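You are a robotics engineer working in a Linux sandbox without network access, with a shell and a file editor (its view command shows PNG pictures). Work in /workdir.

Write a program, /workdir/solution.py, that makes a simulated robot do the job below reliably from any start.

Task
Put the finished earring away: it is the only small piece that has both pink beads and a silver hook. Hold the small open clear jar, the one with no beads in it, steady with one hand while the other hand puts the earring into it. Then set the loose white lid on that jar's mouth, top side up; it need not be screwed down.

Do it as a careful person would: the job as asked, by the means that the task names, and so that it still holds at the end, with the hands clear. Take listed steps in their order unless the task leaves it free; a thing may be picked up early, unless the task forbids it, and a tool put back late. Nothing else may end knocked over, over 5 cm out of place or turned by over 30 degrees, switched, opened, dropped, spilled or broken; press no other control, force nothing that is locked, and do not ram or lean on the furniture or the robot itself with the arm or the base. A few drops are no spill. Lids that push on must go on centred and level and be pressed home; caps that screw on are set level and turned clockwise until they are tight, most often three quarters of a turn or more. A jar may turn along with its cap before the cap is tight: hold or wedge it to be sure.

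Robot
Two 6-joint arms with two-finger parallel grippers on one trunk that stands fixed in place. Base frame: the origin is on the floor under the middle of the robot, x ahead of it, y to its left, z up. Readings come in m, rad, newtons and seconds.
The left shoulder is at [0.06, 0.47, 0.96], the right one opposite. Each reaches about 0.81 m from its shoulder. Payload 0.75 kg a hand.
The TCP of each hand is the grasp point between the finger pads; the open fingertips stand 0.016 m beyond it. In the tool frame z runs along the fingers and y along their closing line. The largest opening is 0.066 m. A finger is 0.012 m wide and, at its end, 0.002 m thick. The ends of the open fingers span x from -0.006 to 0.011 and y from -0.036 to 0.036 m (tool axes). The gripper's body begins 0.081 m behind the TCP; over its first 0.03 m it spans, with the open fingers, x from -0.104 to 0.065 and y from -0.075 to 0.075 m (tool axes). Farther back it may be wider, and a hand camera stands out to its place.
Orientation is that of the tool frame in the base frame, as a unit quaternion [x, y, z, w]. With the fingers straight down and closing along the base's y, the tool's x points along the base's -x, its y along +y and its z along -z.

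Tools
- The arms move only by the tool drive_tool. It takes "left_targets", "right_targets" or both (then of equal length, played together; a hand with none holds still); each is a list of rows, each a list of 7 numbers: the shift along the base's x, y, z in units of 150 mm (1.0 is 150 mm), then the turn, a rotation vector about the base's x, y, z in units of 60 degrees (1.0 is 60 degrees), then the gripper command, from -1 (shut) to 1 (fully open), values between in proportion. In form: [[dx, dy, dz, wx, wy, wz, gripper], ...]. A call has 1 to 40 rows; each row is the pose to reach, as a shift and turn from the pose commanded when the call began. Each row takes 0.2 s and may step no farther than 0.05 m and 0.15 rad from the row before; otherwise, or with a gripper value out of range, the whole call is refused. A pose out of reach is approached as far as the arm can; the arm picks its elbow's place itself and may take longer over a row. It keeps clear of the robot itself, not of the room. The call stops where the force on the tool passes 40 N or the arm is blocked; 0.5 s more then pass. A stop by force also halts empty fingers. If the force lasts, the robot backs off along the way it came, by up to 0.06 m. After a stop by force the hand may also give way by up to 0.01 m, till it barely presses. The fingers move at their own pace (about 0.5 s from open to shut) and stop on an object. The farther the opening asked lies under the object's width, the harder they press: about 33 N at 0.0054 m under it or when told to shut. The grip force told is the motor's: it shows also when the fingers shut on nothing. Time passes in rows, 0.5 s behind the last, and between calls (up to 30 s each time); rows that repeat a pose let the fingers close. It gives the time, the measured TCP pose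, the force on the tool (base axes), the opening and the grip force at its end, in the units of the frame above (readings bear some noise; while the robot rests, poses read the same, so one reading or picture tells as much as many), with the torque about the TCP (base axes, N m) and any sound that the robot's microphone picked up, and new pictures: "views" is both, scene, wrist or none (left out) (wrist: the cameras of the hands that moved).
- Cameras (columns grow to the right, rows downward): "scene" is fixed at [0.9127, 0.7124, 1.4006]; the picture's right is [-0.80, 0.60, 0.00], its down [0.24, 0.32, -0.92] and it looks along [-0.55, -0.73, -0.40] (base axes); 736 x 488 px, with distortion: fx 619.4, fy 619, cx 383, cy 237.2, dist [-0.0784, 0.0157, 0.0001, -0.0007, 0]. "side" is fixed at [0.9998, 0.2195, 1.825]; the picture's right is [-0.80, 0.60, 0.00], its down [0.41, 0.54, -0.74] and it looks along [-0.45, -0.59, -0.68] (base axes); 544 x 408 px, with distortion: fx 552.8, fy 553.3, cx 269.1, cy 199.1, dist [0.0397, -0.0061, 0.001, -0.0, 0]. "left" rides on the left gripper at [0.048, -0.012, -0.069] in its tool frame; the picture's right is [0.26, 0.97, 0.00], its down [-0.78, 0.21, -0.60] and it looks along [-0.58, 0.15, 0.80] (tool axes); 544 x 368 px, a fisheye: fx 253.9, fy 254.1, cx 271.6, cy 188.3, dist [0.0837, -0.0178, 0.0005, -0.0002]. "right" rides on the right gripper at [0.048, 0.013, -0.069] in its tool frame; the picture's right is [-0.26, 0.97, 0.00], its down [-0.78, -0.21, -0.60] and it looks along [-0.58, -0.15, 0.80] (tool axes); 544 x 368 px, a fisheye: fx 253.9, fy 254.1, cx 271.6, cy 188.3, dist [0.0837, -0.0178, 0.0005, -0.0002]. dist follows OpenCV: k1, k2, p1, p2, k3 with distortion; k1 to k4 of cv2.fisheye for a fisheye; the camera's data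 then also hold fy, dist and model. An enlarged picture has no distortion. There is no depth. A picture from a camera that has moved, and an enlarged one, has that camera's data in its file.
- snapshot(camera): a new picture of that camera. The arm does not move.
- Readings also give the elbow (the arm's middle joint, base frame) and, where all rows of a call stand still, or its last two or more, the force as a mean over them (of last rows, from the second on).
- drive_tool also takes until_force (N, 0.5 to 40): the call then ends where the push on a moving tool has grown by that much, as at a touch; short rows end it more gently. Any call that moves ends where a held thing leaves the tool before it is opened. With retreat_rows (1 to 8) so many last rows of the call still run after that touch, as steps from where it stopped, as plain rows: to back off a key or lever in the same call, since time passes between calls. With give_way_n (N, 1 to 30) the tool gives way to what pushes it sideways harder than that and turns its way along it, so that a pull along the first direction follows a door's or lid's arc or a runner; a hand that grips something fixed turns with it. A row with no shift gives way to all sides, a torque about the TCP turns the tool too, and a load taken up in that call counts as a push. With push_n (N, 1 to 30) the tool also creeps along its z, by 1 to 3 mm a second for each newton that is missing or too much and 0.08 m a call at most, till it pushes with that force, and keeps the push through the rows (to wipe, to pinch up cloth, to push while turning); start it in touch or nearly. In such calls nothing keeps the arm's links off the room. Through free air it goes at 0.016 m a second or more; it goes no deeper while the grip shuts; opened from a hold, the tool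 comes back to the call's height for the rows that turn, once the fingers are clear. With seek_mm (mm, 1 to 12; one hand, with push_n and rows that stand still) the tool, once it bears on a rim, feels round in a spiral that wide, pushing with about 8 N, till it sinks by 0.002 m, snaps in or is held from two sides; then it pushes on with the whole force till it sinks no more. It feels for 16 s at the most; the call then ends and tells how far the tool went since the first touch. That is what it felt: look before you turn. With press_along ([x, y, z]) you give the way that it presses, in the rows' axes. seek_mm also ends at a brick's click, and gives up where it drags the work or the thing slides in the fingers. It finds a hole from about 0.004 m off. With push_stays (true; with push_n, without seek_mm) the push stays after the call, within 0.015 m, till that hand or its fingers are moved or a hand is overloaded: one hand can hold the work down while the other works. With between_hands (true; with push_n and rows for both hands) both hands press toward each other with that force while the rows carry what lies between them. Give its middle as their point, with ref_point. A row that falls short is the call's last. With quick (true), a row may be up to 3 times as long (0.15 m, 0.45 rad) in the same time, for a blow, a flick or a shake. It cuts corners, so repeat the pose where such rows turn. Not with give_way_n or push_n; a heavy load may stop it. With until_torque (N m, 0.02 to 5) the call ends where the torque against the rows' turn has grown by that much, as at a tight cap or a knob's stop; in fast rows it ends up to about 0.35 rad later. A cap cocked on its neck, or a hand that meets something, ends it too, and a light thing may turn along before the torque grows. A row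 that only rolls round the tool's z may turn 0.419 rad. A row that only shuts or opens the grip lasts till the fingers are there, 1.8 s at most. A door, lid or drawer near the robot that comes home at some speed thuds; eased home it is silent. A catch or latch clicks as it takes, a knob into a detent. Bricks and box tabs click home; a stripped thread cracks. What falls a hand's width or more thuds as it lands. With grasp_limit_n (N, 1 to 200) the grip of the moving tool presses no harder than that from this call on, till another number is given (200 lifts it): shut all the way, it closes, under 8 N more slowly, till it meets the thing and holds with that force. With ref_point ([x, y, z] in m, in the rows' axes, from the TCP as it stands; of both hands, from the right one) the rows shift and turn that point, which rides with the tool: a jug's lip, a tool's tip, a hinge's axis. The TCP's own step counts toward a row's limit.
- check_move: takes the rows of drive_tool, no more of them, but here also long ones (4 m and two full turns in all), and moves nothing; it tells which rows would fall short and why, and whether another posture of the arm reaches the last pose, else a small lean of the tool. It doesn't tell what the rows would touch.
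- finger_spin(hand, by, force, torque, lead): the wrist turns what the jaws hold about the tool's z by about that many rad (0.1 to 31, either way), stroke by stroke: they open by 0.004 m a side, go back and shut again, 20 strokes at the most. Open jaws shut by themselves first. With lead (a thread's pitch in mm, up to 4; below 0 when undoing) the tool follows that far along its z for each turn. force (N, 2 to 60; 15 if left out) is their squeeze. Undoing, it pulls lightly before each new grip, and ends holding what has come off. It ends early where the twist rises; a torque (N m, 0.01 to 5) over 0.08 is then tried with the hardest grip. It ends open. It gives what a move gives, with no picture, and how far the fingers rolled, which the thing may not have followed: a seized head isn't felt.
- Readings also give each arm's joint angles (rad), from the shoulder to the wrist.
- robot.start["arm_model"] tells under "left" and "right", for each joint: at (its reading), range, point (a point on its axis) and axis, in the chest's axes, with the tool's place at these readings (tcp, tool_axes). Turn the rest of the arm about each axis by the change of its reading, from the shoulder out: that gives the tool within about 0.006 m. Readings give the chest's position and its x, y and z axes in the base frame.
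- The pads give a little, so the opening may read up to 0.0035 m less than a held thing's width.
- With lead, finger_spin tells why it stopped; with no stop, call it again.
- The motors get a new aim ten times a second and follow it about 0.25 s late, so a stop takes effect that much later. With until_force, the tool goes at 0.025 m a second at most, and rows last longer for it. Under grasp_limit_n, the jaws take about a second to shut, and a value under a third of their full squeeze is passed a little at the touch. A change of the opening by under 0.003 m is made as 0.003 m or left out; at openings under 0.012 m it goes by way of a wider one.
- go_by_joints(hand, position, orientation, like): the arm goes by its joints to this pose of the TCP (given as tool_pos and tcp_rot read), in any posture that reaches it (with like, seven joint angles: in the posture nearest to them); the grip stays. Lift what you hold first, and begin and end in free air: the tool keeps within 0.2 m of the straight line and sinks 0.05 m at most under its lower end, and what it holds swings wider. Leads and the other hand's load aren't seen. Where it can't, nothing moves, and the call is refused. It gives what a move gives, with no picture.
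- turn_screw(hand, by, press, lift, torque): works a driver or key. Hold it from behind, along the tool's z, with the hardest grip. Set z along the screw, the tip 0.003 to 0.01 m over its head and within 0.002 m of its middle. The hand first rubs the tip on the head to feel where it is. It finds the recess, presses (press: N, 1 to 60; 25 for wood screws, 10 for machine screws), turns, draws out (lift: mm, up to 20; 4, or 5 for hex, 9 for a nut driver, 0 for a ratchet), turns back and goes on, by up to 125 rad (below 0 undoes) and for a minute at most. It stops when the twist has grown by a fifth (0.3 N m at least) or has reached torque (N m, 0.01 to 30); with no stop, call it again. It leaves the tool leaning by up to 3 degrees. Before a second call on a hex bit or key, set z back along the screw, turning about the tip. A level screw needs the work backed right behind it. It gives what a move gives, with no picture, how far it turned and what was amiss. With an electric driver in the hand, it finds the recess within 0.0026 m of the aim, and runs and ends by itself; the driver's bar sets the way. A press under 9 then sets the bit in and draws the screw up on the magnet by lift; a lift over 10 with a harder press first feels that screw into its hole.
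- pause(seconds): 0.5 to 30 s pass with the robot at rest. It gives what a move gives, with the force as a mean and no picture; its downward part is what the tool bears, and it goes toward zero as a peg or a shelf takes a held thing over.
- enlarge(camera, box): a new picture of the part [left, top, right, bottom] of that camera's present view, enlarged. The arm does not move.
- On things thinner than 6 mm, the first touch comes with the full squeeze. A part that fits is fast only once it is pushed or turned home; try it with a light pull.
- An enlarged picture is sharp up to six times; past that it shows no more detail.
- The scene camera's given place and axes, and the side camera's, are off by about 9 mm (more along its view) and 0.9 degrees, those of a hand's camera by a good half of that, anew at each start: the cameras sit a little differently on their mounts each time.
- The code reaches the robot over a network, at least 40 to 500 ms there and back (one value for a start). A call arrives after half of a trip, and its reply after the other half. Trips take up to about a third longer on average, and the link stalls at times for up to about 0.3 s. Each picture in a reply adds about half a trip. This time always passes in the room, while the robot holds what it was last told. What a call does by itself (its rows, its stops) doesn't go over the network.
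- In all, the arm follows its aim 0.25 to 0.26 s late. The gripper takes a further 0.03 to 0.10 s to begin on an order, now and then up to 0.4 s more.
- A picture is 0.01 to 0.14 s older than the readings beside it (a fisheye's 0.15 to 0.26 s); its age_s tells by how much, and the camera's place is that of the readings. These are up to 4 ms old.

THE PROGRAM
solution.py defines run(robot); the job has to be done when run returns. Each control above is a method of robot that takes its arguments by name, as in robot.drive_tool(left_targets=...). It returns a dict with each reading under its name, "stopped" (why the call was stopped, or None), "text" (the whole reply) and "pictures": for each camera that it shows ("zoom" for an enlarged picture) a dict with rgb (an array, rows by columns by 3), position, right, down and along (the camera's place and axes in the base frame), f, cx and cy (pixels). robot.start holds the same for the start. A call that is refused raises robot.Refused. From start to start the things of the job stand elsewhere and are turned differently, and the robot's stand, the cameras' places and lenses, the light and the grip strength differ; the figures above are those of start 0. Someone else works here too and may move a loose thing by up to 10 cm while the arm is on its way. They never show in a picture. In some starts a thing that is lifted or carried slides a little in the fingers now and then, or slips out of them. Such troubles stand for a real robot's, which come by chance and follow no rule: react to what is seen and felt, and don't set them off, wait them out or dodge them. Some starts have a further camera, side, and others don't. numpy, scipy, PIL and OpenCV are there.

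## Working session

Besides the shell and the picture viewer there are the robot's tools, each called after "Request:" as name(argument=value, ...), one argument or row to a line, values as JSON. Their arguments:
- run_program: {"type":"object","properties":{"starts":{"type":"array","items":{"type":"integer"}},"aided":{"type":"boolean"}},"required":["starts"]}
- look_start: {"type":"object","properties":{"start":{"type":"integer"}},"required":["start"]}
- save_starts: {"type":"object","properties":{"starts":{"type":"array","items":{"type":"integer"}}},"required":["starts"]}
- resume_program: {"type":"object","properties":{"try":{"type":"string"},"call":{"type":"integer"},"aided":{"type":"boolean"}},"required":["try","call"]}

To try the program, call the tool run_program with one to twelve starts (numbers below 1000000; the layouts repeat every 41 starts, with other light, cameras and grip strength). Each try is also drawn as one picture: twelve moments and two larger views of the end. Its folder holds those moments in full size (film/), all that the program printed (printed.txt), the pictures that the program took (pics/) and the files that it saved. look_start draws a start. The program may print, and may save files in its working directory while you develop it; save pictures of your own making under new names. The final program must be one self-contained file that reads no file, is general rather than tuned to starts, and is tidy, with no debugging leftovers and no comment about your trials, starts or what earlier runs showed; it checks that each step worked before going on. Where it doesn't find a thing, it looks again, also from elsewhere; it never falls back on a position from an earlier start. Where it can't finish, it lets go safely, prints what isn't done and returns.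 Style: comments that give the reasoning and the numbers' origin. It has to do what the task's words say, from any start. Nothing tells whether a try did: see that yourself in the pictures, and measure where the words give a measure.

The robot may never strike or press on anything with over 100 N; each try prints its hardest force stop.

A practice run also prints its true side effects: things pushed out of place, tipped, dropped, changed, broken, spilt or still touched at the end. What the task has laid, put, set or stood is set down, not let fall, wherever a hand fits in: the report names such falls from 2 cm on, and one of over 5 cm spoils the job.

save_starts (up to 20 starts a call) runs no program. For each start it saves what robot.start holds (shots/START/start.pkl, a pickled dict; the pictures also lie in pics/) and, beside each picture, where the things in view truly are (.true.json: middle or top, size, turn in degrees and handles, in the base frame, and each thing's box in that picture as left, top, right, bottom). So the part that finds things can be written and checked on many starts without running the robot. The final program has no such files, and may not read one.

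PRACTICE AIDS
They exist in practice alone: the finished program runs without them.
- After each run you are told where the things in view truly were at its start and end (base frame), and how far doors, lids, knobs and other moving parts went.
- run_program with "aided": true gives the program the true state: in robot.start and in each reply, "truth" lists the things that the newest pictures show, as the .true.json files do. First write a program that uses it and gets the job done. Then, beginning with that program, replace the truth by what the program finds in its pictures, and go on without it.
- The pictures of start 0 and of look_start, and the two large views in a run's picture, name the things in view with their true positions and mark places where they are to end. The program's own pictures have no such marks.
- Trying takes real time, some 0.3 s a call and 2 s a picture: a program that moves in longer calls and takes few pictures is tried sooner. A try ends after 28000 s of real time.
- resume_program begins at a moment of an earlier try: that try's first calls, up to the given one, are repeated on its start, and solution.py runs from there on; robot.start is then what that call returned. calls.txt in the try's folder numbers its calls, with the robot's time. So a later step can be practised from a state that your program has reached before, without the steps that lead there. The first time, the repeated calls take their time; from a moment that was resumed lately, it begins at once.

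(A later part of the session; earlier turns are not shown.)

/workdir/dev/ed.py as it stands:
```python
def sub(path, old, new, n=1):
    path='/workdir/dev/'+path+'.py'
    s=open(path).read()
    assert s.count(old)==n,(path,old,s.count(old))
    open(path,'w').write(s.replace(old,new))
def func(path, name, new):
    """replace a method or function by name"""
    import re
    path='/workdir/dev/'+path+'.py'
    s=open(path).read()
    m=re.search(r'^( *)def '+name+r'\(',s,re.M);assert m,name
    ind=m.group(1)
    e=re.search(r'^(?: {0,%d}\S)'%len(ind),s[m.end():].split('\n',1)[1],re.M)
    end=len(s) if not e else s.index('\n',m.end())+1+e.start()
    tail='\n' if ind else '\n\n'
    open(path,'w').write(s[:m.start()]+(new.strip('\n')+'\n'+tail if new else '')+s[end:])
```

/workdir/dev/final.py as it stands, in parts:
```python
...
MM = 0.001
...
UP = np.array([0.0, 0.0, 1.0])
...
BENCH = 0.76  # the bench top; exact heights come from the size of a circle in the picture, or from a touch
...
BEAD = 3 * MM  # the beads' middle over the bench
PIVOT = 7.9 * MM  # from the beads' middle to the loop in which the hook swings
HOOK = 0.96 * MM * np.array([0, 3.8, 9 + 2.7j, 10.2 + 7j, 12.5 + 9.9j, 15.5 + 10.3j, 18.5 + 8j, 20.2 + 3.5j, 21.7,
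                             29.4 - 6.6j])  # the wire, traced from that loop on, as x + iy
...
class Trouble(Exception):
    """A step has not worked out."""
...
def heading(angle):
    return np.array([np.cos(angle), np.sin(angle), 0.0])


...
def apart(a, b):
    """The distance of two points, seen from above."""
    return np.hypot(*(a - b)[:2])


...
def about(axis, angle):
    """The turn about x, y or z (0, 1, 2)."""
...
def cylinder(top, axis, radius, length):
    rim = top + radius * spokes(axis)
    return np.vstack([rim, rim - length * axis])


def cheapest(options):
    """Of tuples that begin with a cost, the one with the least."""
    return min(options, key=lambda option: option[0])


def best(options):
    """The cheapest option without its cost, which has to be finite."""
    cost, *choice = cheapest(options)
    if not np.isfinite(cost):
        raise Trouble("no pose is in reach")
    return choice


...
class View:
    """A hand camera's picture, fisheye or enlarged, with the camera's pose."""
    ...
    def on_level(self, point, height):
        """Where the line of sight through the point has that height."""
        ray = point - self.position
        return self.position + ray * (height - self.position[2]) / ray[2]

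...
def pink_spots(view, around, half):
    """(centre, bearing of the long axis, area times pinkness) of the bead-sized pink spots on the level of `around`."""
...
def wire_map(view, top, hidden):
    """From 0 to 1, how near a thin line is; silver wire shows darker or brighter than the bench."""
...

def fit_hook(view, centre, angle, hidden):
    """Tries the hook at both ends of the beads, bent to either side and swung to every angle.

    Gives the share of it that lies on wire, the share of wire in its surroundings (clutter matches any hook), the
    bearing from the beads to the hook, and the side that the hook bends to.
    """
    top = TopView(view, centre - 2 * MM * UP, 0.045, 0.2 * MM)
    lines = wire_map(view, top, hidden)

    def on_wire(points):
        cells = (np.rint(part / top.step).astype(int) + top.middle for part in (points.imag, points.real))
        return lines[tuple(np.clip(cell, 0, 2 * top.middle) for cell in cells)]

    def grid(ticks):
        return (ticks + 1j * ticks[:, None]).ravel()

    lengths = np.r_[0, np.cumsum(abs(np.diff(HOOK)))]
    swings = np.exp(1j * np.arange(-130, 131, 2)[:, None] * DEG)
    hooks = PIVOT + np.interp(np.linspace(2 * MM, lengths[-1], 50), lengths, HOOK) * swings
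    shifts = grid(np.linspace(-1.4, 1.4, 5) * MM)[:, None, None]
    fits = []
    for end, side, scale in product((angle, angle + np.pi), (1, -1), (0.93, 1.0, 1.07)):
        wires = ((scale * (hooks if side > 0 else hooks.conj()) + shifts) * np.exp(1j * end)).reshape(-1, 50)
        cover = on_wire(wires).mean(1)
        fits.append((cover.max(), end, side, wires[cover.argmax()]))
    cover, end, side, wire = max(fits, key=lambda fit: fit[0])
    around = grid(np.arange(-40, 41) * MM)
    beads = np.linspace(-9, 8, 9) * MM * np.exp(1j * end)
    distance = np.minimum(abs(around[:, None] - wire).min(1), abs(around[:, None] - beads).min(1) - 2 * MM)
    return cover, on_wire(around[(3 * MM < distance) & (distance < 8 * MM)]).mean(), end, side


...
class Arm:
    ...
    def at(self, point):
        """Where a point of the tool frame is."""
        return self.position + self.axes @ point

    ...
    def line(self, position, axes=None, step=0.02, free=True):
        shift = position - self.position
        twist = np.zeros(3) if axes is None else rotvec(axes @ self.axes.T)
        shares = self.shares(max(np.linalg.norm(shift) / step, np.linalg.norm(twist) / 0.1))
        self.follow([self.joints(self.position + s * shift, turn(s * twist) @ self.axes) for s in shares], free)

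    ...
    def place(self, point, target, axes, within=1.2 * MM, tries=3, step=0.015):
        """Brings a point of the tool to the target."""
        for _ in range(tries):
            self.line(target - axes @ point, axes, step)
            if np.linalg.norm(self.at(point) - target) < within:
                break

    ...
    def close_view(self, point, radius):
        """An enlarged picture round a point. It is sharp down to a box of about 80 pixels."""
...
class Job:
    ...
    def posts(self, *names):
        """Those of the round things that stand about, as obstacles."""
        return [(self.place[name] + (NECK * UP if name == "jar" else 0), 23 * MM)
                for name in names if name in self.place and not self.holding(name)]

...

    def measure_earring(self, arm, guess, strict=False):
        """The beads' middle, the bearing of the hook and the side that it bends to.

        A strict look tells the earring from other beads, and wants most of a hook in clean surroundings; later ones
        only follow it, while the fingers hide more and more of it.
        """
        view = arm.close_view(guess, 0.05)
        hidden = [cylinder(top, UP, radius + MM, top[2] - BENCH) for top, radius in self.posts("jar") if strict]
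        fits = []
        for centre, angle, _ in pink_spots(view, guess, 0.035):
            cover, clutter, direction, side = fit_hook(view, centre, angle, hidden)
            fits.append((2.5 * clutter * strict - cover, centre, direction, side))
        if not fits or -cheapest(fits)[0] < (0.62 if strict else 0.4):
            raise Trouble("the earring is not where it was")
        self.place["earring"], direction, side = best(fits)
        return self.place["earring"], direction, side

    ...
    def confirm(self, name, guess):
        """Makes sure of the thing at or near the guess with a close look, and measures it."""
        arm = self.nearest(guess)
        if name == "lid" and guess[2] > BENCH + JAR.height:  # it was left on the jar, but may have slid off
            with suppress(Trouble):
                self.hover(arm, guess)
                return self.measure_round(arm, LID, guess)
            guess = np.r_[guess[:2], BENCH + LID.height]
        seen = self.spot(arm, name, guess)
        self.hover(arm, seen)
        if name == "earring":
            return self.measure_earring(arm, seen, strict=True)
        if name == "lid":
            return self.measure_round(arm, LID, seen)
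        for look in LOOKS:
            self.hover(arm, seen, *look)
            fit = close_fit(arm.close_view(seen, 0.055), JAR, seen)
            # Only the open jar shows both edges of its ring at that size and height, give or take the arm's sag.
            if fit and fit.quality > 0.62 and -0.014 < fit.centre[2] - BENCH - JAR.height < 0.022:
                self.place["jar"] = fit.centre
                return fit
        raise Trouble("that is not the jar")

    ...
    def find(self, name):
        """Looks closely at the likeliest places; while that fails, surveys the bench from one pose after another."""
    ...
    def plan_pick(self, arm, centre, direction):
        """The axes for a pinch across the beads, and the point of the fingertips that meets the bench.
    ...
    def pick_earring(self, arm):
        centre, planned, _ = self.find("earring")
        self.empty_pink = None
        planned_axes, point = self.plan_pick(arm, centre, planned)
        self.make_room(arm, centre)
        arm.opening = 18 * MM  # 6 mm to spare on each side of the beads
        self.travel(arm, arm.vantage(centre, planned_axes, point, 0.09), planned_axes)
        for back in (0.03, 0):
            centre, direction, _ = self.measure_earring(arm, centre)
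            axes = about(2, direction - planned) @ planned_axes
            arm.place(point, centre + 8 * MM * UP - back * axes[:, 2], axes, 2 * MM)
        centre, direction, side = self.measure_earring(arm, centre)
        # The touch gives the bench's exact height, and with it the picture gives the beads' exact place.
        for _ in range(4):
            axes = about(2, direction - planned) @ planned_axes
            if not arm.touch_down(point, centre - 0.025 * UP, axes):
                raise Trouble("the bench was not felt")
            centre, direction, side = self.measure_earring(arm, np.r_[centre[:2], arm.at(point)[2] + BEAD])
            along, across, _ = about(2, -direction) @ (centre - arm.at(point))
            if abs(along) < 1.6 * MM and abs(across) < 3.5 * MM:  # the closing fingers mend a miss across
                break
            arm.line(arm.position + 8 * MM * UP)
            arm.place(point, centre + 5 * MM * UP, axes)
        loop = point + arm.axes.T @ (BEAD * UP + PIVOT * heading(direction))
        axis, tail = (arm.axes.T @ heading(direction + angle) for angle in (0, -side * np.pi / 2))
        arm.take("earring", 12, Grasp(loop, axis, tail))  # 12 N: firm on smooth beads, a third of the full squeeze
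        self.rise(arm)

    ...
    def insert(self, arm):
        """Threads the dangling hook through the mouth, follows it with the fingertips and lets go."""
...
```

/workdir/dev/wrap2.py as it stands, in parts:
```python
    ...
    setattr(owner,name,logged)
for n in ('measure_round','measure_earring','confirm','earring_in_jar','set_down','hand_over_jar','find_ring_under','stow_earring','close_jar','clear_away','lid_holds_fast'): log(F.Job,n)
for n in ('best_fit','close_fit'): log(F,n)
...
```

View /tmp/m2.png

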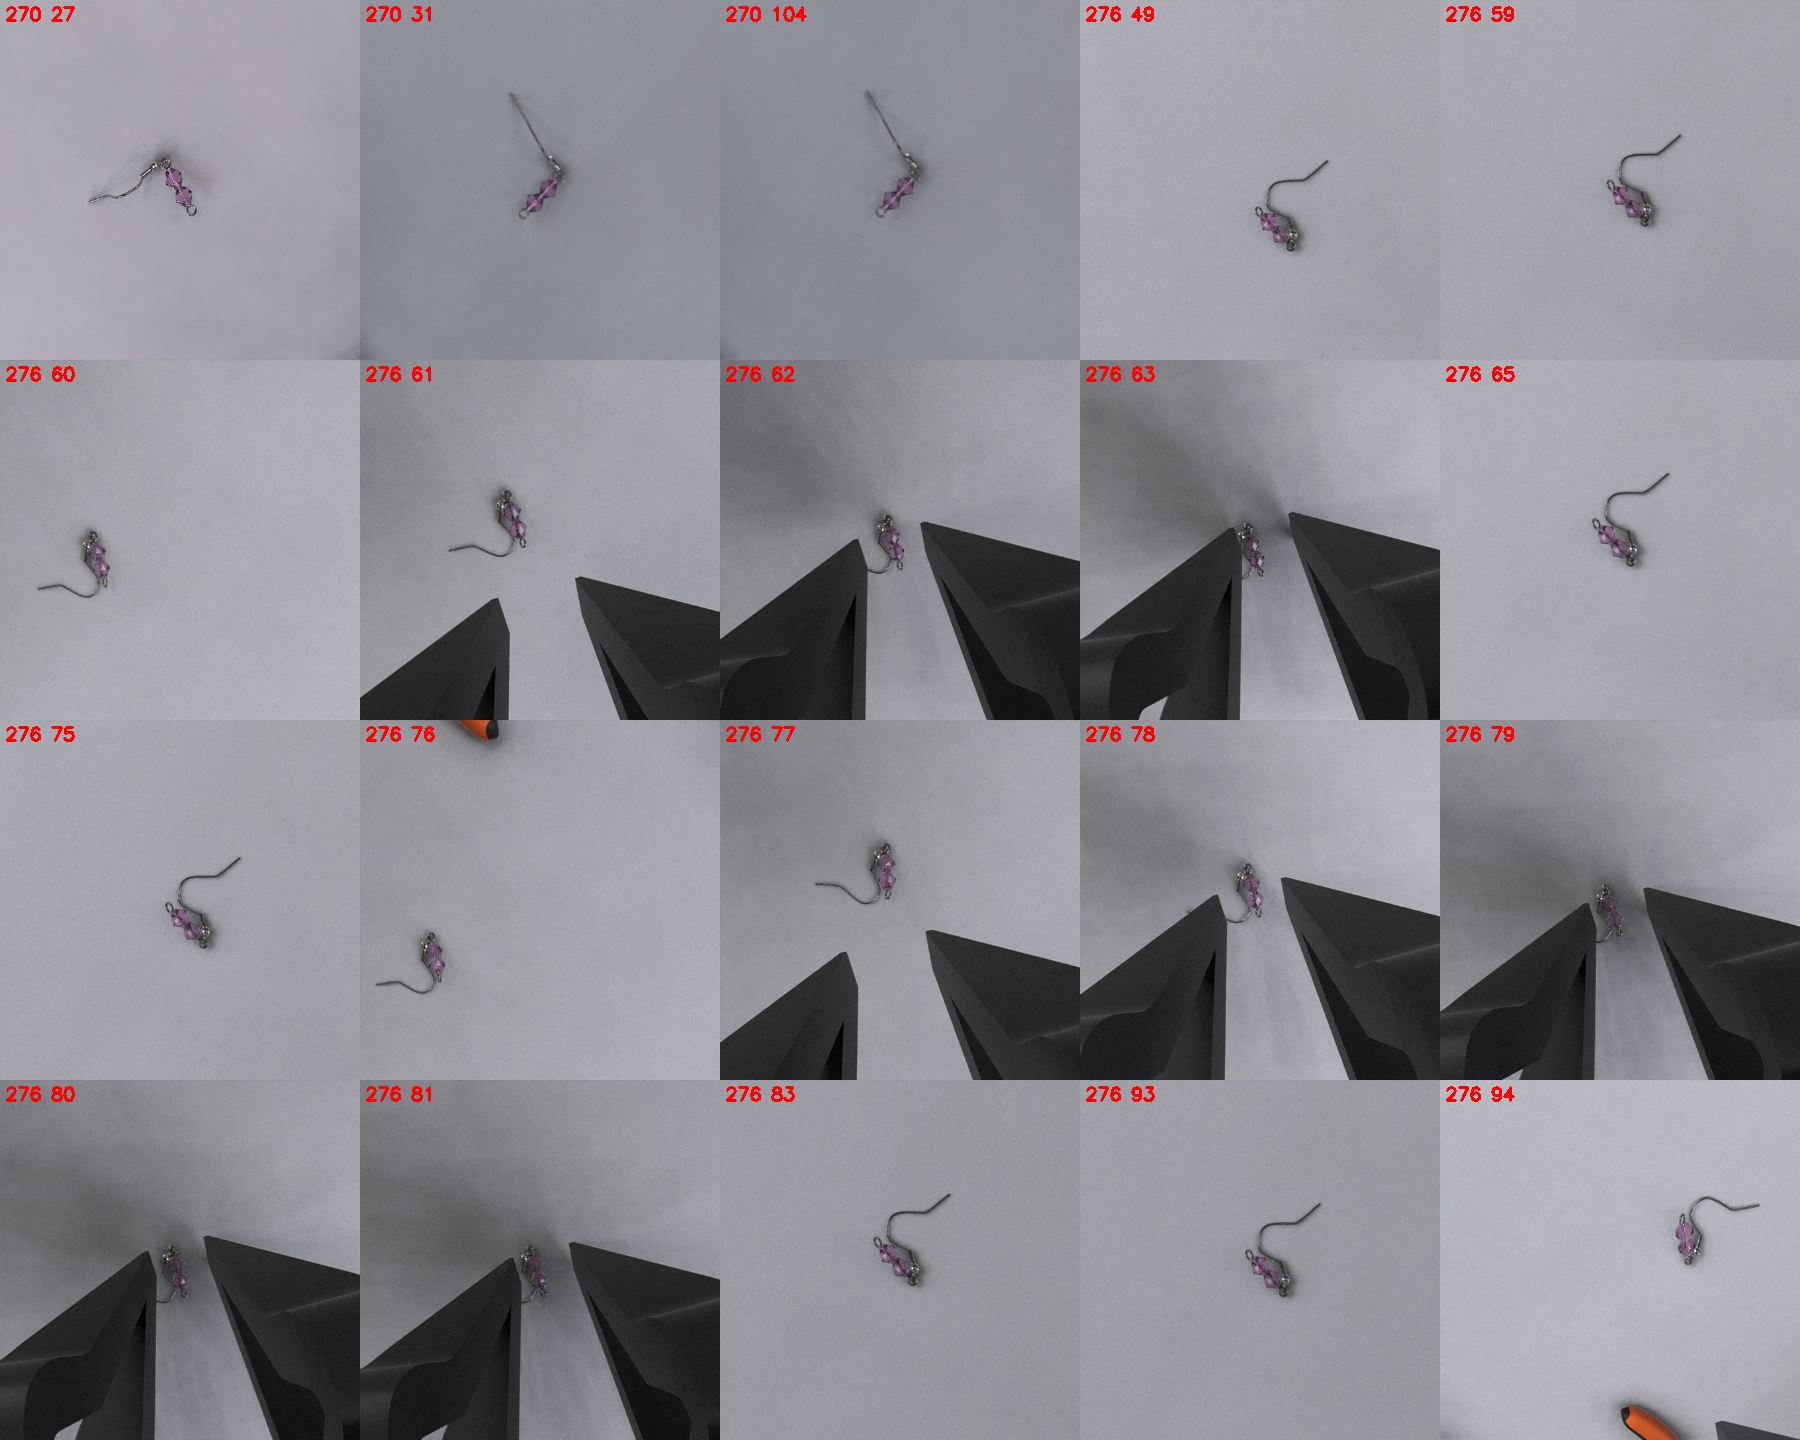

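View /workdir/start0/pics/000_side.png

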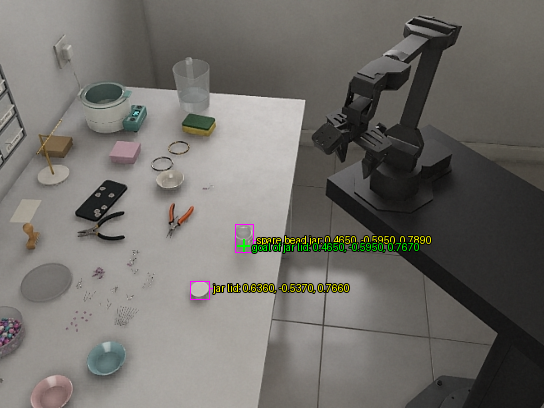

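```bash
cd /workdir && cp dev/final.py dev/final_v3a.py && cat > /tmp/ed1.py <<'E'
import sys; sys.path.insert(0,'/workdir/dev')
from ed import *
sub('final','''def fit_hook(view, centre, angle, hidden):
    """Tries the hook at both ends of the beads, bent to either side and swung to every angle.

    Gives the share of it that lies on wire, the share of wire in its surroundings (clutter matches any hook), the
    bearing from the beads to the hook, and the side that the hook bends to.
    """''','''def fit_hook(view, centre, angle, sides, hidden=()):
    """Tries the hook at both ends of the beads, swung to every angle, and bent to each side (0 if it stands on edge).

    Gives the share of it that lies on wire, the share of wire in its surroundings (clutter matches any hook), the
    bearing from the beads to the hook, and the side.
    """''')
sub('final','''    hooks = PIVOT + np.interp(np.linspace(2 * MM, lengths[-1], 50), lengths, HOOK) * swings
''','''    hook = np.interp(np.linspace(2 * MM, lengths[-1], 50), lengths, HOOK)
''')
sub('final','''    for end, side, scale in product((angle, angle + np.pi), (1, -1), (0.93, 1.0, 1.07)):
        wires = ((scale * (hooks if side > 0 else hooks.conj()) + shifts) * np.exp(1j * end)).reshape(-1, 50)
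''','''    for end, side, scale in product((angle, angle + np.pi), sides, (0.93, 1.0, 1.07)):
        hooks = PIVOT + (hook.real + 1j * side * hook.imag) * swings
        wires = ((scale * hooks + shifts) * np.exp(1j * end)).reshape(-1, 50)
''')
func('final','measure_earring','''
    def identify_earring(self, arm, guess):
        """The beads' middle, the bearing of the hook and the side that it bends to.

        Most of a hook, in clean surroundings, tells the earring from other beads. Near its last known place it may have
        fallen with the hook on edge; elsewhere such a straight wire is a head pin.
        """
        view = arm.close_view(guess, 0.05)
        hidden = [cylinder(top, UP, radius + MM, top[2] - BENCH) for top, radius in self.posts("jar")]
        known = any(likeness == np.inf and apart(place, guess) < 0.1 for likeness, place in self.hints["earring"])
        fits = []
        for centre, angle, _ in pink_spots(view, guess, 0.035):
            cover, clutter, *hook = fit_hook(view, centre, angle, np.linspace(-1, 1, 5 if known else 2), hidden)
            fits.append((2.5 * clutter - cover, centre, *hook))
        if not fits or -cheapest(fits)[0] < 0.62:
            raise Trouble("that is not the earring")
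        self.place["earring"], direction, side = best(fits)
        return self.place["earring"], direction, side

    def follow_earring(self, arm, guess, direction, side):
        """The middle and the bearing anew. Where a finger hides much of the hook, it is still at the same end."""
        view = arm.close_view(guess, 0.05)
        fits = []
        for centre, angle, _ in pink_spots(view, guess, 0.035):
            cover, _, end, _ = fit_hook(view, centre, angle, [side])
            if cover > 0.55:
                fits.append((-cover, centre, end))
            elif apart(centre, guess) < 0.015:  # the most that a look from a new pose differs by
                fits.append((apart(centre, guess), centre, angle + np.pi * (np.cos(angle - direction) < 0)))
        if not fits:
            raise Trouble("the earring is not where it was")
        self.place["earring"], direction = best(fits)
        return self.place["earring"], direction
''')
sub('final','return self.measure_earring(arm, seen, strict=True)','return self.identify_earring(arm, seen)')
sub('final','''        centre, planned, _ = self.find("earring")
        self.empty_pink = None
        planned_axes, point = self.plan_pick(arm, centre, planned)
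''','''        centre, direction, side = self.find("earring")
        self.empty_pink = None
        planned, (planned_axes, point) = direction, self.plan_pick(arm, centre, direction)
''')
sub('final','centre, direction, _ = self.measure_earring(arm, centre)','centre, direction = self.follow_earring(arm, centre, direction, side)')
sub('final','centre, direction, side = self.measure_earring(arm, centre)','centre, direction = self.follow_earring(arm, centre, direction, side)')
sub('final','centre, direction, side = self.measure_earring(arm, np.r_[centre[:2], arm.at(point)[2] + BEAD])','centre, direction = self.follow_earring(arm, np.r_[centre[:2], arm.at(point)[2] + BEAD], direction, side)')
sub('final','''        axis, tail = (arm.axes.T @ heading(direction + angle) for angle in (0, -side * np.pi / 2))
''','''        axis, tail = arm.axes.T @ heading(direction), side * arm.axes.T @ heading(direction - np.pi / 2)
''')
sub('wrap2',"'measure_earring',","'identify_earring','follow_earring',")
E
python /tmp/ed1.py; awk 'length>120' dev/final.py
cat > /tmp/e.py <<'E'
import sys,glob; sys.path.insert(0,'/workdir/dev')
from final import *
import pickle
np.set_printoptions(precision=2,suppress=True,linewidth=200)
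for f in sorted(glob.glob('/workdir/runs/05[0-6]_*/rec.pkl'))[-22:]:
    R=pickle.load(open(f,'rb'));side=None;line=[];last=None
    for i,r in enumerate(R):
        if 'measure_earring' not in r['stack']: continue
        v=View(r['picture'],r['position'],r['axes'])
        g=r['place'].get('earring')
        cen=v.on_level(v.position+v.axes@np.r_[(np.array(v.grey.shape[::-1])/2-v.centre)/v.f,1],BENCH+BEAD if g is None else g[2])
        strict='confirm' in r['stack']
        if not strict: cen=g
        out=[]
        for c,a,am in pink_spots(v,cen,0.035):
            if strict:
                cv,cl,e,s=fit_hook(v,c,a,np.linspace(-1,1,5));out.append((cv-2.5*cl,s,e,0))
            else:
                cv,cl,e,s=fit_hook(v,c,a,[side]);out.append((cv,s,e,apart(c,g)*1000))
        if not out: line.append('-');continue
        b=max(out)
        if strict: side=b[1];line.append(f'S[{b[0]:.2f} s{b[1]} {np.degrees(b[2])%360:.0f}]')
        else: line.append(f'{b[0]:.2f}/{np.degrees(b[2])%360:.0f}/{b[3]:.0f}mm')
    if line: print(f.split('/')[-2],' '.join(line))
E
python /tmp/e.py
```

```text
055_start276 S[0.92 s-1.0 245] S[0.94 s-1.0 246] S[0.93 s-1.0 246] S[0.93 s-1.0 247] 0.96/247/10mm 0.98/248/4mm 0.59/249/3mm 0.59/247/1mm
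056_start258 S[0.51 s0.0 231] S[0.46 s-0.5 155] S[0.91 s-1.0 228] S[0.92 s-1.0 229] 0.97/229/2mm 0.97/229/3mm 0.93/227/2mm 0.93/228/0mm
056_start261 S[0.91 s-1.0 327] S[0.90 s-1.0 327] 0.95/328/8mm 0.91/326/5mm 0.89/325/1mm 0.90/325/1mm
056_start264 S[0.44 s-0.5 157] S[0.90 s-1.0 157] S[0.88 s-1.0 157] 0.90/158/16mm 0.94/156/11mm 0.93/156/3mm 0.92/156/0mm
056_start267 S[0.93 s-1.0 304] S[0.93 s-1.0 304] 0.96/301/3mm 0.96/301/2mm 0.95/302/1mm 0.95/303/0mm
056_start270 S[0.92 s-1.0 2] S[0.92 s-1.0 2] 0.97/5/2mm 0.94/4/1mm 0.92/4/1mm 0.91/4/0mm S[0.63 s-1.0 353] S[0.97 s0.0 175] S[-0.00 s0.0 14] S[0.36 s0.5 227] S[0.42 s-0.5 159] S[0.41 s0.5 227] S[0.53 s0.0 296] S[0.08 s-0.5 355] S[0.39 s0.5 227] S[0.03 s-0.5 355] - - - - - - - S[0.42 s-0.5 160] S[0.07 s0.5 348] S[0.02 s-0.5 353] - S[0.97 s0.0 175] S[0.42 s-0.5 160] S[0.04 s0.0 107] - S[0.35 s-0.5 227] S[0.36 s0.0 241] - S[-0.02 s0.0 12] - S[0.36 s0.0 240] - - S[0.01 s0.5 40] S[0.40 s0.0 240] - - - - S[0.54 s0.0 296] - - S[0.53 s0.0 295] S[0.39 s0.5 227] - S[0.40 s0.5 227] -
056_start276 S[0.93 s-1.0 245] S[0.94 s-1.0 246] 0.95/248/8mm 0.96/246/8mm 0.96/247/4mm 0.94/246/1mm S[0.94 s1.0 62] S[0.94 s1.0 62] 0.96/59/27mm 0.95/62/14mm 0.63/62/3mm 0.37/241/1mm S[0.96 s1.0 61] S[0.95 s1.0 62] 0.83/73/36mm 0.93/63/14mm 0.60/61/7mm 0.40/64/1mm 0.42/61/1mm 0.39/63/0mm S[0.94 s1.0 62] S[0.95 s1.0 62] 0.96/61/20mm 0.98/60/12mm 0.99/56/5mm 0.83/60/2mm
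```

```bash
cd /workdir && cat > /tmp/ed2.py <<'E'
import sys; sys.path.insert(0,'/workdir/dev')
from ed import *
sub('final','''    lines = wire_map(view, top, hidden)

''','''    along, across, _ = np.moveaxis((top.points - centre) @ about(2, angle), -1, 0)
    lines = wire_map(view, top, hidden) * ((abs(along) > 5 * MM) | (abs(across) > 2.5 * MM))  # facets aren't wire

''')
sub('final','''        for centre, angle, _ in pink_spots(view, guess, 0.035):
            cover, _, end, _''','''        for centre, angle, _ in pink_spots(view, guess, 0.045):
            cover, _, end, _''')
E
python /tmp/ed2.py; awk 'length>120' dev/final.py; python /tmp/e.py
```

```text
055_start276 S[0.92 s-1.0 245] S[0.94 s-1.0 246] S[0.93 s-1.0 246] S[0.93 s-1.0 247] 0.96/247/10mm 0.98/248/4mm 0.59/249/3mm 0.59/247/1mm
056_start258 S[0.51 s0.0 231] S[0.46 s-0.5 155] S[0.91 s-1.0 228] S[0.92 s-1.0 229] 0.97/229/2mm 0.97/229/3mm 0.93/227/2mm 0.93/228/0mm
056_start261 S[0.91 s-1.0 327] S[0.90 s-1.0 327] 0.95/328/8mm 0.91/326/5mm 0.89/325/1mm 0.90/325/1mm
056_start264 S[0.44 s-0.5 157] S[0.90 s-1.0 157] S[0.88 s-1.0 157] 0.90/158/16mm 0.94/156/11mm 0.93/156/3mm 0.92/156/0mm
056_start267 S[0.93 s-1.0 304] S[0.93 s-1.0 304] 0.96/301/3mm 0.96/301/2mm 0.95/302/1mm 0.95/303/0mm
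056_start270 S[0.92 s-1.0 2] S[0.92 s-1.0 2] 0.97/5/2mm 0.94/4/1mm 0.92/4/1mm 0.91/4/0mm S[0.64 s0.0 173] S[0.97 s0.0 175] S[-0.00 s0.0 14] S[0.36 s0.5 227] S[0.42 s-0.5 159] S[0.41 s0.5 227] S[0.53 s0.0 296] S[0.08 s-0.5 355] S[0.39 s0.5 227] S[0.03 s-0.5 355] - - - - - - - S[0.42 s-0.5 160] S[0.07 s0.5 348] S[0.02 s-0.5 353] - S[0.97 s0.0 175] S[0.42 s-0.5 160] S[0.04 s0.0 107] - S[0.35 s-0.5 227] S[0.36 s0.0 241] - S[-0.02 s0.0 12] - S[0.36 s0.0 240] - - S[0.01 s0.5 40] S[0.40 s0.0 240] - - - - S[0.54 s0.0 296] - - S[0.53 s0.0 295] S[0.39 s0.5 227] - S[0.40 s0.5 227] -
056_start276 S[0.93 s-1.0 245] S[0.94 s-1.0 246] 0.95/248/8mm 0.96/246/8mm 0.96/247/4mm 0.94/246/1mm S[0.93 s1.0 62] S[0.92 s1.0 62] 0.92/59/27mm 0.91/62/14mm 0.61/62/3mm 0.33/61/1mm S[0.94 s1.0 61] S[0.93 s1.0 62] 0.81/73/36mm 0.91/63/14mm 0.58/61/7mm 0.39/64/1mm 0.40/61/1mm 0.38/63/0mm S[0.92 s1.0 62] S[0.93 s1.0 62] 0.92/61/20mm 0.94/60/12mm 0.94/56/5mm 0.83/60/2mm
```

```bash
cd /workdir && cat > dev/faults <<'E'
slip insert 2
slip insert 1
slip insert 2
slip insert 1
stop grip_jar 3
stop carry_jar 1
E
rm -rf /tmp/faults; mkdir /tmp/faults; echo faults > dev/mode; cp dev/wrap2.py solution.py
```

```text
(no output)
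```

Request:
run_program(
  starts=[270,276,262,259,265,123,82,267],
  aided=true,
)

```text
start 270: the program ran to its end; ended at 338 s after 166 calls; force stops 0; side effects: none; picture: runs/057_start270/film.png
truly, at the start (base frame, m): spare bead jar middle [0.45, 0.087, 0.789], turned 48.0 degrees; bead earring middle [0.361, -0.007, 0.761], turned -54.0 degrees; jar lid middle [0.38, 0.17, 0.766], turned -90.0 degrees; bead drop middle [0.349, -0.018, 0.763], turned to -60.6 degrees (shut -125.0, open 125.0); round-nose pliers handle middle [0.482, -0.055, 0.766], turned to -0.0 degrees (shut 0.0, open 15.0); round-nose pliers middle [0.507, -0.052, 0.766], turned -90.0 degrees; sorting dish middle [0.53, 0.38, 0.772], turned -90.0 degrees; sorting dish middle [0.55, -0.2, 0.772], turned -90.0 degrees; ear hook middle [0.571, 0.069, 0.761], turned 9.0 degrees; ear hook middle [0.57, 0.069, 0.761], turned -166.0 degrees; ear hook middle [0.57, 0.095, 0.761], turned -92.0 degrees; ear hook middle [0.571, 0.1, 0.761], turned -5.0 degrees; ear hook middle [0.555, 0.126, 0.761], turned -29.0 degrees; bead link middle [0.572, 0.113, 0.763], turned 66.0 degrees; sorting dish middle [0.61, 0.47, 0.772], turned -90.0 degrees; bead link middle [0.628, 0.159, 0.763], turned 145.0 degrees
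truly, at the end (base frame, m): spare bead jar middle [0.411, 0.026, 0.789], turned 52.0 degrees; bead earring middle [0.417, 0.01, 0.774], turned 95.0 degrees; jar lid middle [0.411, 0.026, 0.818], turned -143.0 degrees; sorting dish middle [0.53, 0.38, 0.772], turned -90.0 degrees; sponge middle [0.53, -0.48, 0.776]; brass bangle middle [0.57, -0.37, 0.762], turned -90.0 degrees; kitchen scale tare button middle [0.474, 0.615, 0.779], slid to -0.0 (shut 0.0, open 0.002); sorting dish middle [0.55, -0.2, 0.772], turned -90.0 degrees; sorting dish middle [0.61, 0.47, 0.772], turned -90.0 degrees; steel bangle middle [0.6, -0.285, 0.762], turned -90.0 degrees; water jug middle [0.58, -0.625, 0.832], turned -70.0 degrees; spacer bead middle [0.504, 0.144, 0.762], turned -131.0 degrees; spacer bead middle [0.513, 0.139, 0.762], turned -146.0 degrees; spacer bead middle [0.505, 0.132, 0.762], turned -20.0 degrees; spacer bead middle [0.518, 0.132, 0.762], turned 55.0 degrees; kitchen scale middle [0.56, 0.67, 0.769], turned -90.0 degrees
truly, parts that move: bead drop turns from -125 (shut) to 125 (open) degrees: -60.6 at the start, -125 to 96.9 on the way, 96.6 at the end; round-nose pliers handle turns from 0 (shut) to 15 (open) degrees: -0 at the start, -0 to -0 on the way, -0 at the end; kitchen scale tare button slides from 0 (shut) to 2 (open) mm: -0 at the start, -0 to -0 on the way, -0 at the end; hook eye turns from 0 (shut) to 70 (open) degrees: -0 at the start, -0 to -0 on the way, -0 at the end; hook eye turns from 0 (shut) to 70 (open) degrees: -0 at the start, -0 to -0 on the way, -0 at the end; hook eye turns from 0 (shut) to 70 (open) degrees: -0 at the start, -0 to -0 on the way, -0 at the end; hook eye turns from 0 (shut) to 70 (open) degrees: -0 at the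 start, -0 to -0 on the way, -0 at the end
stow_earring: injected slip insert 2
stow_earring: the left hand was stopped: stopped in row 5 (left hand): the held thing left the tool; the commanded pose is now the measured one

start 276: the program ran to its end; ended at 260 s after 128 calls; force stops 0; side effects: none; picture: runs/057_start276/film.png
truly, at the start (base frame, m): spare bead jar middle [0.381, -0.13, 0.789], turned -156.0 degrees; bead earring middle [0.437, -0.177, 0.761], turned -177.0 degrees; jar lid middle [0.38, 0.07, 0.766], turned -90.0 degrees; bead drop middle [0.434, -0.162, 0.763], turned to -60.6 degrees (shut -125.0, open 125.0); ear hook middle [0.543, 0.105, 0.761], turned -35.0 degrees; ear hook middle [0.555, 0.026, 0.761], turned -29.0 degrees; round-nose pliers handle middle [0.482, -0.155, 0.766], turned to -0.0 degrees (shut 0.0, open 15.0); ear hook middle [0.571, 0.0, 0.761], turned -5.0 degrees; bead link middle [0.572, 0.013, 0.763], turned 66.0 degrees; ear hook middle [0.57, -0.005, 0.761], turned -92.0 degrees; round-nose pliers middle [0.507, -0.152, 0.766], turned -90.0 degrees; ear hook middle [0.57, -0.031, 0.761], turned -166.0 degrees; ear hook middle [0.583, 0.087, 0.761], turned -151.0 degrees; ear hook middle [0.587, 0.091, 0.761], turned -1.0 degrees; sorting dish middle [0.55, -0.3, 0.772], turned -90.0 degrees; sorting dish middle [0.53, 0.28, 0.772], turned -90.0 degrees
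truly, at the end (base frame, m): spare bead jar middle [0.402, -0.128, 0.789], turned -156.0 degrees; bead earring middle [0.402, -0.121, 0.765], turned -136.0 degrees; jar lid middle [0.402, -0.128, 0.818], turned -106.0 degrees; kitchen scale tare button middle [0.474, 0.515, 0.779], slid to -0.0 (shut 0.0, open 0.002); sorting dish middle [0.53, 0.28, 0.772], turned -90.0 degrees; sorting dish middle [0.55, -0.3, 0.772], turned -90.0 degrees; brass bangle middle [0.57, -0.47, 0.762], turned -90.0 degrees; sponge middle [0.53, -0.58, 0.776]; steel bangle middle [0.6, -0.385, 0.762], turned -90.0 degrees; round-nose pliers handle middle [0.482, -0.155, 0.766], turned to -0.0 degrees (shut 0.0, open 15.0); bead drop middle [0.397, -0.114, 0.767], turned to -125.0 degrees (shut -125.0, open 125.0); sorting dish middle [0.61, 0.37, 0.772], turned -90.0 degrees; round-nose pliers middle [0.507, -0.152, 0.766], turned -90.0 degrees; kitchen scale middle [0.56, 0.57, 0.769], turned -90.0 degrees; head pin middle [0.522, 0.164, 0.761], turned 164.0 degrees; head pin middle [0.526, 0.163, 0.761], turned 169.0 degrees
truly, parts that move: bead drop turns from -125 (shut) to 125 (open) degrees: -60.6 at the start, -125 to -16.3 on the way, -125 at the end; round-nose pliers handle turns from 0 (shut) to 15 (open) degrees: -0 at the start, -0 to -0 on the way, -0 at the end; kitchen scale tare button slides from 0 (shut) to 2 (open) mm: -0 at the start, -0 to -0 on the way, -0 at the end; flat-nose pliers handle turns from 0 (shut) to 24 (open) degrees: -0 at the start, -0 to -0 on the way, -0 at the end

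start 262: the program ran to its end; ended at 365 s after 167 calls; force stops 0; side effects: none; picture: runs/057_start262/film.png
truly, at the start (base frame, m): spare bead jar middle [0.346, -0.075, 0.789], turned -111.0 degrees; bead earring middle [0.386, -0.166, 0.761], turned -41.0 degrees; jar lid middle [0.38, 0.12, 0.766], turned -90.0 degrees; bead drop middle [0.378, -0.18, 0.763], turned to -60.6 degrees (shut -125.0, open 125.0); round-nose pliers handle middle [0.482, -0.105, 0.766], turned to -0.0 degrees (shut 0.0, open 15.0); round-nose pliers middle [0.507, -0.101, 0.766], turned -90.0 degrees; ear hook middle [0.571, 0.02, 0.761], turned 9.0 degrees; ear hook middle [0.57, 0.019, 0.761], turned -166.0 degrees; sorting dish middle [0.55, -0.25, 0.772], turned -90.0 degrees
truly, at the end (base frame, m): spare bead jar middle [0.34, -0.148, 0.789], turned -107.0 degrees; bead earring middle [0.338, -0.155, 0.765], turned 119.0 degrees; jar lid middle [0.34, -0.148, 0.818], turned 149.0 degrees; kitchen scale tare button middle [0.474, 0.565, 0.779], slid to -0.0 (shut 0.0, open 0.002); sorting dish middle [0.53, 0.33, 0.772], turned -90.0 degrees; bead drop middle [0.332, -0.16, 0.767], turned to -124.9 degrees (shut -125.0, open 125.0); sponge middle [0.53, -0.53, 0.776]; brass bangle middle [0.57, -0.42, 0.762], turned -90.0 degrees; sorting dish middle [0.55, -0.25, 0.772], turned -90.0 degrees; steel bangle middle [0.6, -0.335, 0.762], turned -90.0 degrees; sorting dish middle [0.61, 0.42, 0.772], turned -90.0 degrees; kitchen scale middle [0.56, 0.62, 0.769], turned -90.0 degrees; round-nose pliers handle middle [0.482, -0.105, 0.766], turned to -0.0 degrees (shut 0.0, open 15.0); round-nose pliers middle [0.507, -0.101, 0.766],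 turned -90.0 degrees; water jug middle [0.58, -0.675, 0.832], turned -70.0 degrees
truly, parts that move: bead drop turns from -125 (shut) to 125 (open) degrees: -60.6 at the start, -125 to 56.2 on the way, -124.9 at the end; round-nose pliers handle turns from 0 (shut) to 15 (open) degrees: -0 at the start, -0 to -0 on the way, -0 at the end; flat-nose pliers handle turns from 0 (shut) to 24 (open) degrees: -0 at the start, -0 to -0 on the way, -0 at the end; kitchen scale tare button slides from 0 (shut) to 2 (open) mm: -0 at the start, -0 to -0 on the way, -0 at the end; hook eye turns from 0 (shut) to 70 (open) degrees: -0 at the start, -0 to -0 on the way, -0 at the end
stow_earring: injected slip insert 2

start 259: the program ran to its end; ended at 200 s after 99 calls; force stops 0; side effects: none; picture: runs/057_start259/film.png
truly, at the start (base frame, m): spare bead jar middle [0.418, -0.059, 0.789], turned 63.0 degrees; bead earring middle [0.434, -0.178, 0.761], turned 148.0 degrees; jar lid middle [0.43, 0.17, 0.766], turned -90.0 degrees; bead drop middle [0.44, -0.163, 0.763], turned to -60.6 degrees (shut -125.0, open 125.0); round-nose pliers handle middle [0.532, -0.055, 0.766], turned to -0.0 degrees (shut 0.0, open 15.0); round-nose pliers middle [0.557, -0.051, 0.766], turned -90.0 degrees; ear hook middle [0.605, 0.126, 0.761], turned -29.0 degrees; ear hook middle [0.621, 0.1, 0.761], turned -5.0 degrees; ear hook middle [0.621, 0.07, 0.761], turned 9.0 degrees; ear hook middle [0.62, 0.095, 0.761], turned -92.0 degrees; bead link middle [0.622, 0.113, 0.763], turned 66.0 degrees; sorting dish middle [0.6, -0.2, 0.772], turned -90.0 degrees; ear hook middle [0.62, 0.069, 0.761], turned -166.0 degrees; bead link middle [0.678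, 0.159, 0.763], turned 145.0 degrees; bead link middle [0.681, 0.146, 0.763], turned 101.0 degrees; bead link middle [0.686, 0.136, 0.763], turned 51.0 degrees
truly, at the end (base frame, m): spare bead jar middle [0.425, -0.055, 0.789], turned 64.0 degrees; bead earring middle [0.42, -0.059, 0.765], turned 89.0 degrees; jar lid middle [0.425, -0.055, 0.818], turned -68.0 degrees; sorting dish middle [0.58, 0.38, 0.772], turned -90.0 degrees; sponge middle [0.58, -0.48, 0.776]; brass bangle middle [0.62, -0.37, 0.762], turned -90.0 degrees; sorting dish middle [0.6, -0.2, 0.772], turned -90.0 degrees; bead drop middle [0.412, -0.06, 0.767], turned to -124.6 degrees (shut -125.0, open 125.0); steel bangle middle [0.65, -0.285, 0.762], turned -90.0 degrees; water jug middle [0.63, -0.625, 0.832], turned -70.0 degrees
truly, parts that move: bead drop turns from -125 (shut) to 125 (open) degrees: -60.6 at the start, -125 to -12.9 on the way, -124.6 at the end; round-nose pliers handle turns from 0 (shut) to 15 (open) degrees: -0 at the start, -0 to -0 on the way, -0 at the end; flat-nose pliers handle turns from 0 (shut) to 24 (open) degrees: -0 at the start, -0 to -0 on the way, -0 at the end; kitchen scale tare button slides from 0 (shut) to 2 (open) mm: -0 at the start, -0 to -0 on the way, -0 at the end

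start 265: the program ran to its end; ended at 364 s after 158 calls; force stops 0; side effects: none; picture: runs/057_start265/film.png
truly, at the start (base frame, m): spare bead jar middle [0.341, 0.013, 0.789], turned -134.0 degrees; bead earring middle [0.347, -0.058, 0.761], turned -136.0 degrees; jar lid middle [0.38, 0.12, 0.766], turned -90.0 degrees; bead drop middle [0.334, -0.049, 0.763], turned to -60.6 degrees (shut -125.0, open 125.0); round-nose pliers handle middle [0.482, -0.105, 0.766], turned to -0.0 degrees (shut 0.0, open 15.0); round-nose pliers middle [0.507, -0.102, 0.766], turned -90.0 degrees; bead link middle [0.572, 0.063, 0.763], turned 66.0 degrees; sorting dish middle [0.53, 0.33, 0.772], turned -90.0 degrees; sorting dish middle [0.55, -0.25, 0.772], turned -90.0 degrees; bead link middle [0.628, 0.109, 0.763], turned 145.0 degrees; bead link middle [0.631, 0.095, 0.763], turned 101.0 degrees; bead link middle [0.636, 0.086, 0.763], turned 51.0 degrees; bead link middle [0.643, 0.095, 0.764], turned 117.0 degrees; bead link middle [0.644, 0.104, 0.763], turned 134.0 degrees; flat-nose pliers handle middle [0.684, -0.025, 0.764], turned to -0.0 degrees (shut 0.0, open 24.0); steel bangle middle [0.6, -0.335, 0.762], turned -90.0 degrees
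truly, at the end (base frame, m): spare bead jar middle [0.378, 0.058, 0.789], turned -138.0 degrees; bead earring middle [0.373, 0.053, 0.765], turned 97.0 degrees; jar lid middle [0.378, 0.058, 0.818], turned -69.0 degrees; sorting dish middle [0.53, 0.33, 0.772], turned -90.0 degrees; sponge middle [0.53, -0.53, 0.776]; brass bangle middle [0.57, -0.42, 0.762], turned -90.0 degrees; sorting dish middle [0.55, -0.25, 0.772], turned -90.0 degrees; head pin middle [0.518, 0.214, 0.761], turned 160.0 degrees; head pin middle [0.522, 0.214, 0.761], turned 164.0 degrees; head pin middle [0.526, 0.213, 0.761], turned 169.0 degrees; head pin middle [0.531, 0.213, 0.761], turned 174.0 degrees; steel bangle middle [0.6, -0.335, 0.762], turned -90.0 degrees; head pin middle [0.535, 0.216, 0.761], turned 178.0 degrees; sorting dish middle [0.61, 0.42, 0.772], turned -90.0 degrees; head pin middle [0.539, 0.213, 0.761], turned -178.0 degrees; head pin middle [0.543, 0.214, 0.761], turned -174.0 degrees
truly, parts that move: bead drop turns from -125 (shut) to 125 (open) degrees: -60.6 at the start, -125 to -13.8 on the way, -124.9 at the end; round-nose pliers handle turns from 0 (shut) to 15 (open) degrees: -0 at the start, -0 to -0 on the way, -0 at the end; flat-nose pliers handle turns from 0 (shut) to 24 (open) degrees: -0 at the start, -0 to -0 on the way, -0 at the end; kitchen scale tare button slides from 0 (shut) to 2 (open) mm: -0 at the start, -0 to -0 on the way, -0 at the end; hook eye turns from 0 (shut) to 70 (open) degrees: -0 at the start, -0 to -0 on the way, -0 at the end; hook eye turns from 0 (shut) to 70 (open) degrees: -0 at the start, -0 to -0 on the way, -0 at the end; hook eye turns from 0 (shut) to 70 (open) degrees: -0 at the start, -0 to -0 on the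 way, -0 at the end; hook eye turns from 0 (shut) to 70 (open) degrees: -0 at the start, -0 to -0 on the way, -0 at the end
stow_earring: injected slip insert 1

start 123: the program ran to its end; ended at 298 s after 136 calls; force stops 0; side effects: none; picture: runs/057_start123/film.png
truly, at the start (base frame, m): spare bead jar middle [0.465, -0.595, 0.789], turned -135.0 degrees; jar lid middle [0.636, -0.537, 0.766], turned -135.0 degrees
truly, at the end (base frame, m): spare bead jar middle [0.471, -0.586, 0.789], turned -132.0 degrees; bead earring middle [0.471, -0.579, 0.765], turned -176.0 degrees; jar lid middle [0.471, -0.586, 0.818], turned -147.0 degrees; bead drop middle [0.472, -0.571, 0.767], turned to -124.7 degrees (shut -125.0, open 125.0)
truly, parts that move: round-nose pliers handle turns from 0 (shut) to 15 (open) degrees: -0 at the start, -0 to -0 on the way, -0 at the end; flat-nose pliers handle turns from 0 (shut) to 24 (open) degrees: -0 at the start, -0 to -0 on the way, -0 at the end; bead drop turns from -125 (shut) to 125 (open) degrees: -60.6 at the start, -125 to -14.9 on the way, -124.7 at the end; hook eye turns from 0 (shut) to 70 (open) degrees: -0 at the start, -0 to -0 on the way, -0 at the end; hook eye turns from 0 (shut) to 70 (open) degrees: -0 at the start, -0 to -0 on the way, -0 at the end; hook eye turns from 0 (shut) to 70 (open) degrees: -0 at the start, -0 to -0 on the way, -0 at the end; hook eye turns from 0 (shut) to 70 (open) degrees: -0 at the start, -0 to -0 on the way, -0 at the end; hook eye turns from 0 (shut) to 70 (open) degrees: -0 at the start, -0 to -0 on the way, -0 at the end
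stow_earring: injected stop carry_jar 1

start 82: the program ran to its end; ended at 630 s after 265 calls; force stops 0; side effects: none; picture: runs/057_start82/film.png
truly, at the start (base frame, m): spare bead jar middle [0.465, -0.595, 0.789], turned -135.0 degrees; bead earring middle [0.413, -0.844, 0.761], turned 93.0 degrees; jar lid middle [0.636, -0.537, 0.766], turned -135.0 degrees
truly, at the end (base frame, m): spare bead jar middle [0.542, -0.518, 0.789], turned -126.0 degrees; bead earring middle [0.536, -0.516, 0.765], turned 38.0 degrees; jar lid middle [0.542, -0.518, 0.818], turned -112.0 degrees; bead drop middle [0.53, -0.51, 0.767], turned to -125.0 degrees (shut -125.0, open 125.0)
truly, parts that move: round-nose pliers handle turns from 0 (shut) to 15 (open) degrees: -0 at the start, -0 to -0 on the way, -0 at the end; flat-nose pliers handle turns from 0 (shut) to 24 (open) degrees: -0 at the start, -0 to -0 on the way, -0 at the end; bead drop turns from -125 (shut) to 125 (open) degrees: -60.6 at the start, -125 to -12.1 on the way, -125 at the end
stow_earring: injected slip insert 1

start 267: the program ran to its end; ended at 290 s after 132 calls; force stops 0; side effects: none; picture: runs/057_start267/film.png
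truly, at the start (base frame, m): spare bead jar middle [0.465, 0.106, 0.789], turned 159.0 degrees; jar lid middle [0.48, 0.22, 0.766], turned -90.0 degrees; bead drop middle [0.38, -0.074, 0.763], turned to -60.6 degrees (shut -125.0, open 125.0); round-nose pliers handle middle [0.582, -0.005, 0.766], turned to -0.0 degrees (shut 0.0, open 15.0); round-nose pliers middle [0.607, -0.002, 0.766], turned -90.0 degrees; sorting dish middle [0.65, -0.15, 0.772], turned -90.0 degrees; ear hook middle [0.671, 0.119, 0.761], turned 9.0 degrees; ear hook middle [0.67, 0.119, 0.761], turned -166.0 degrees; ear hook middle [0.67, 0.145, 0.761], turned -92.0 degrees; ear hook middle [0.671, 0.15, 0.761], turned -5.0 degrees; ear hook middle [0.655, 0.176, 0.761], turned -29.0 degrees; bead link middle [0.672, 0.163, 0.763], turned 66.0 degrees
truly, at the end (base frame, m): spare bead jar middle [0.459, 0.061, 0.789], turned 158.0 degrees; bead earring middle [0.454, 0.059, 0.765], turned 111.0 degrees; jar lid middle [0.459, 0.061, 0.818], turned -108.0 degrees; sponge middle [0.63, -0.43, 0.776]; sorting dish middle [0.63, 0.43, 0.772], turned -90.0 degrees; spacer bead middle [0.603, 0.222, 0.762], turned -4.0 degrees; spacer bead middle [0.604, 0.212, 0.762], turned 156.0 degrees; ear hook middle [0.643, 0.255, 0.761], turned -35.0 degrees; brass bangle middle [0.67, -0.32, 0.762], turned -90.0 degrees; water jug middle [0.68, -0.575, 0.832], turned -70.0 degrees; kitchen scale tare button middle [0.574, 0.665, 0.779], slid to -0.0 (shut 0.0, open 0.002); bead drop middle [0.447, 0.055, 0.767], turned to -122.1 degrees (shut -125.0, open 125.0)
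truly, parts that move: bead drop turns from -125 (shut) to 125 (open) degrees: -60.6 at the start, -122.1 to -11.9 on the way, -122.1 at the end; round-nose pliers handle turns from 0 (shut) to 15 (open) degrees: -0 at the start, -0 to -0 on the way, -0 at the end; flat-nose pliers handle turns from 0 (shut) to 24 (open) degrees: -0 at the start, -0 to -0 on the way, -0 at the end; pin end turns from 0 (shut) to 85 (open) degrees: -0 at the start, -0 to -0 on the way, -0 at the end; pin end turns from 0 (shut) to 85 (open) degrees: -0 at the start, -0 to -0 on the way, -0 at the end; pin end turns from 0 (shut) to 85 (open) degrees: -0 at the start, -0 to -0 on the way, -0 at the end; kitchen scale tare button slides from 0 (shut) to 2 (open) mm: -0 at the start, -0 to -0 on the way, -0 at the end
stow_earring: injected stop grip_jar 3
```

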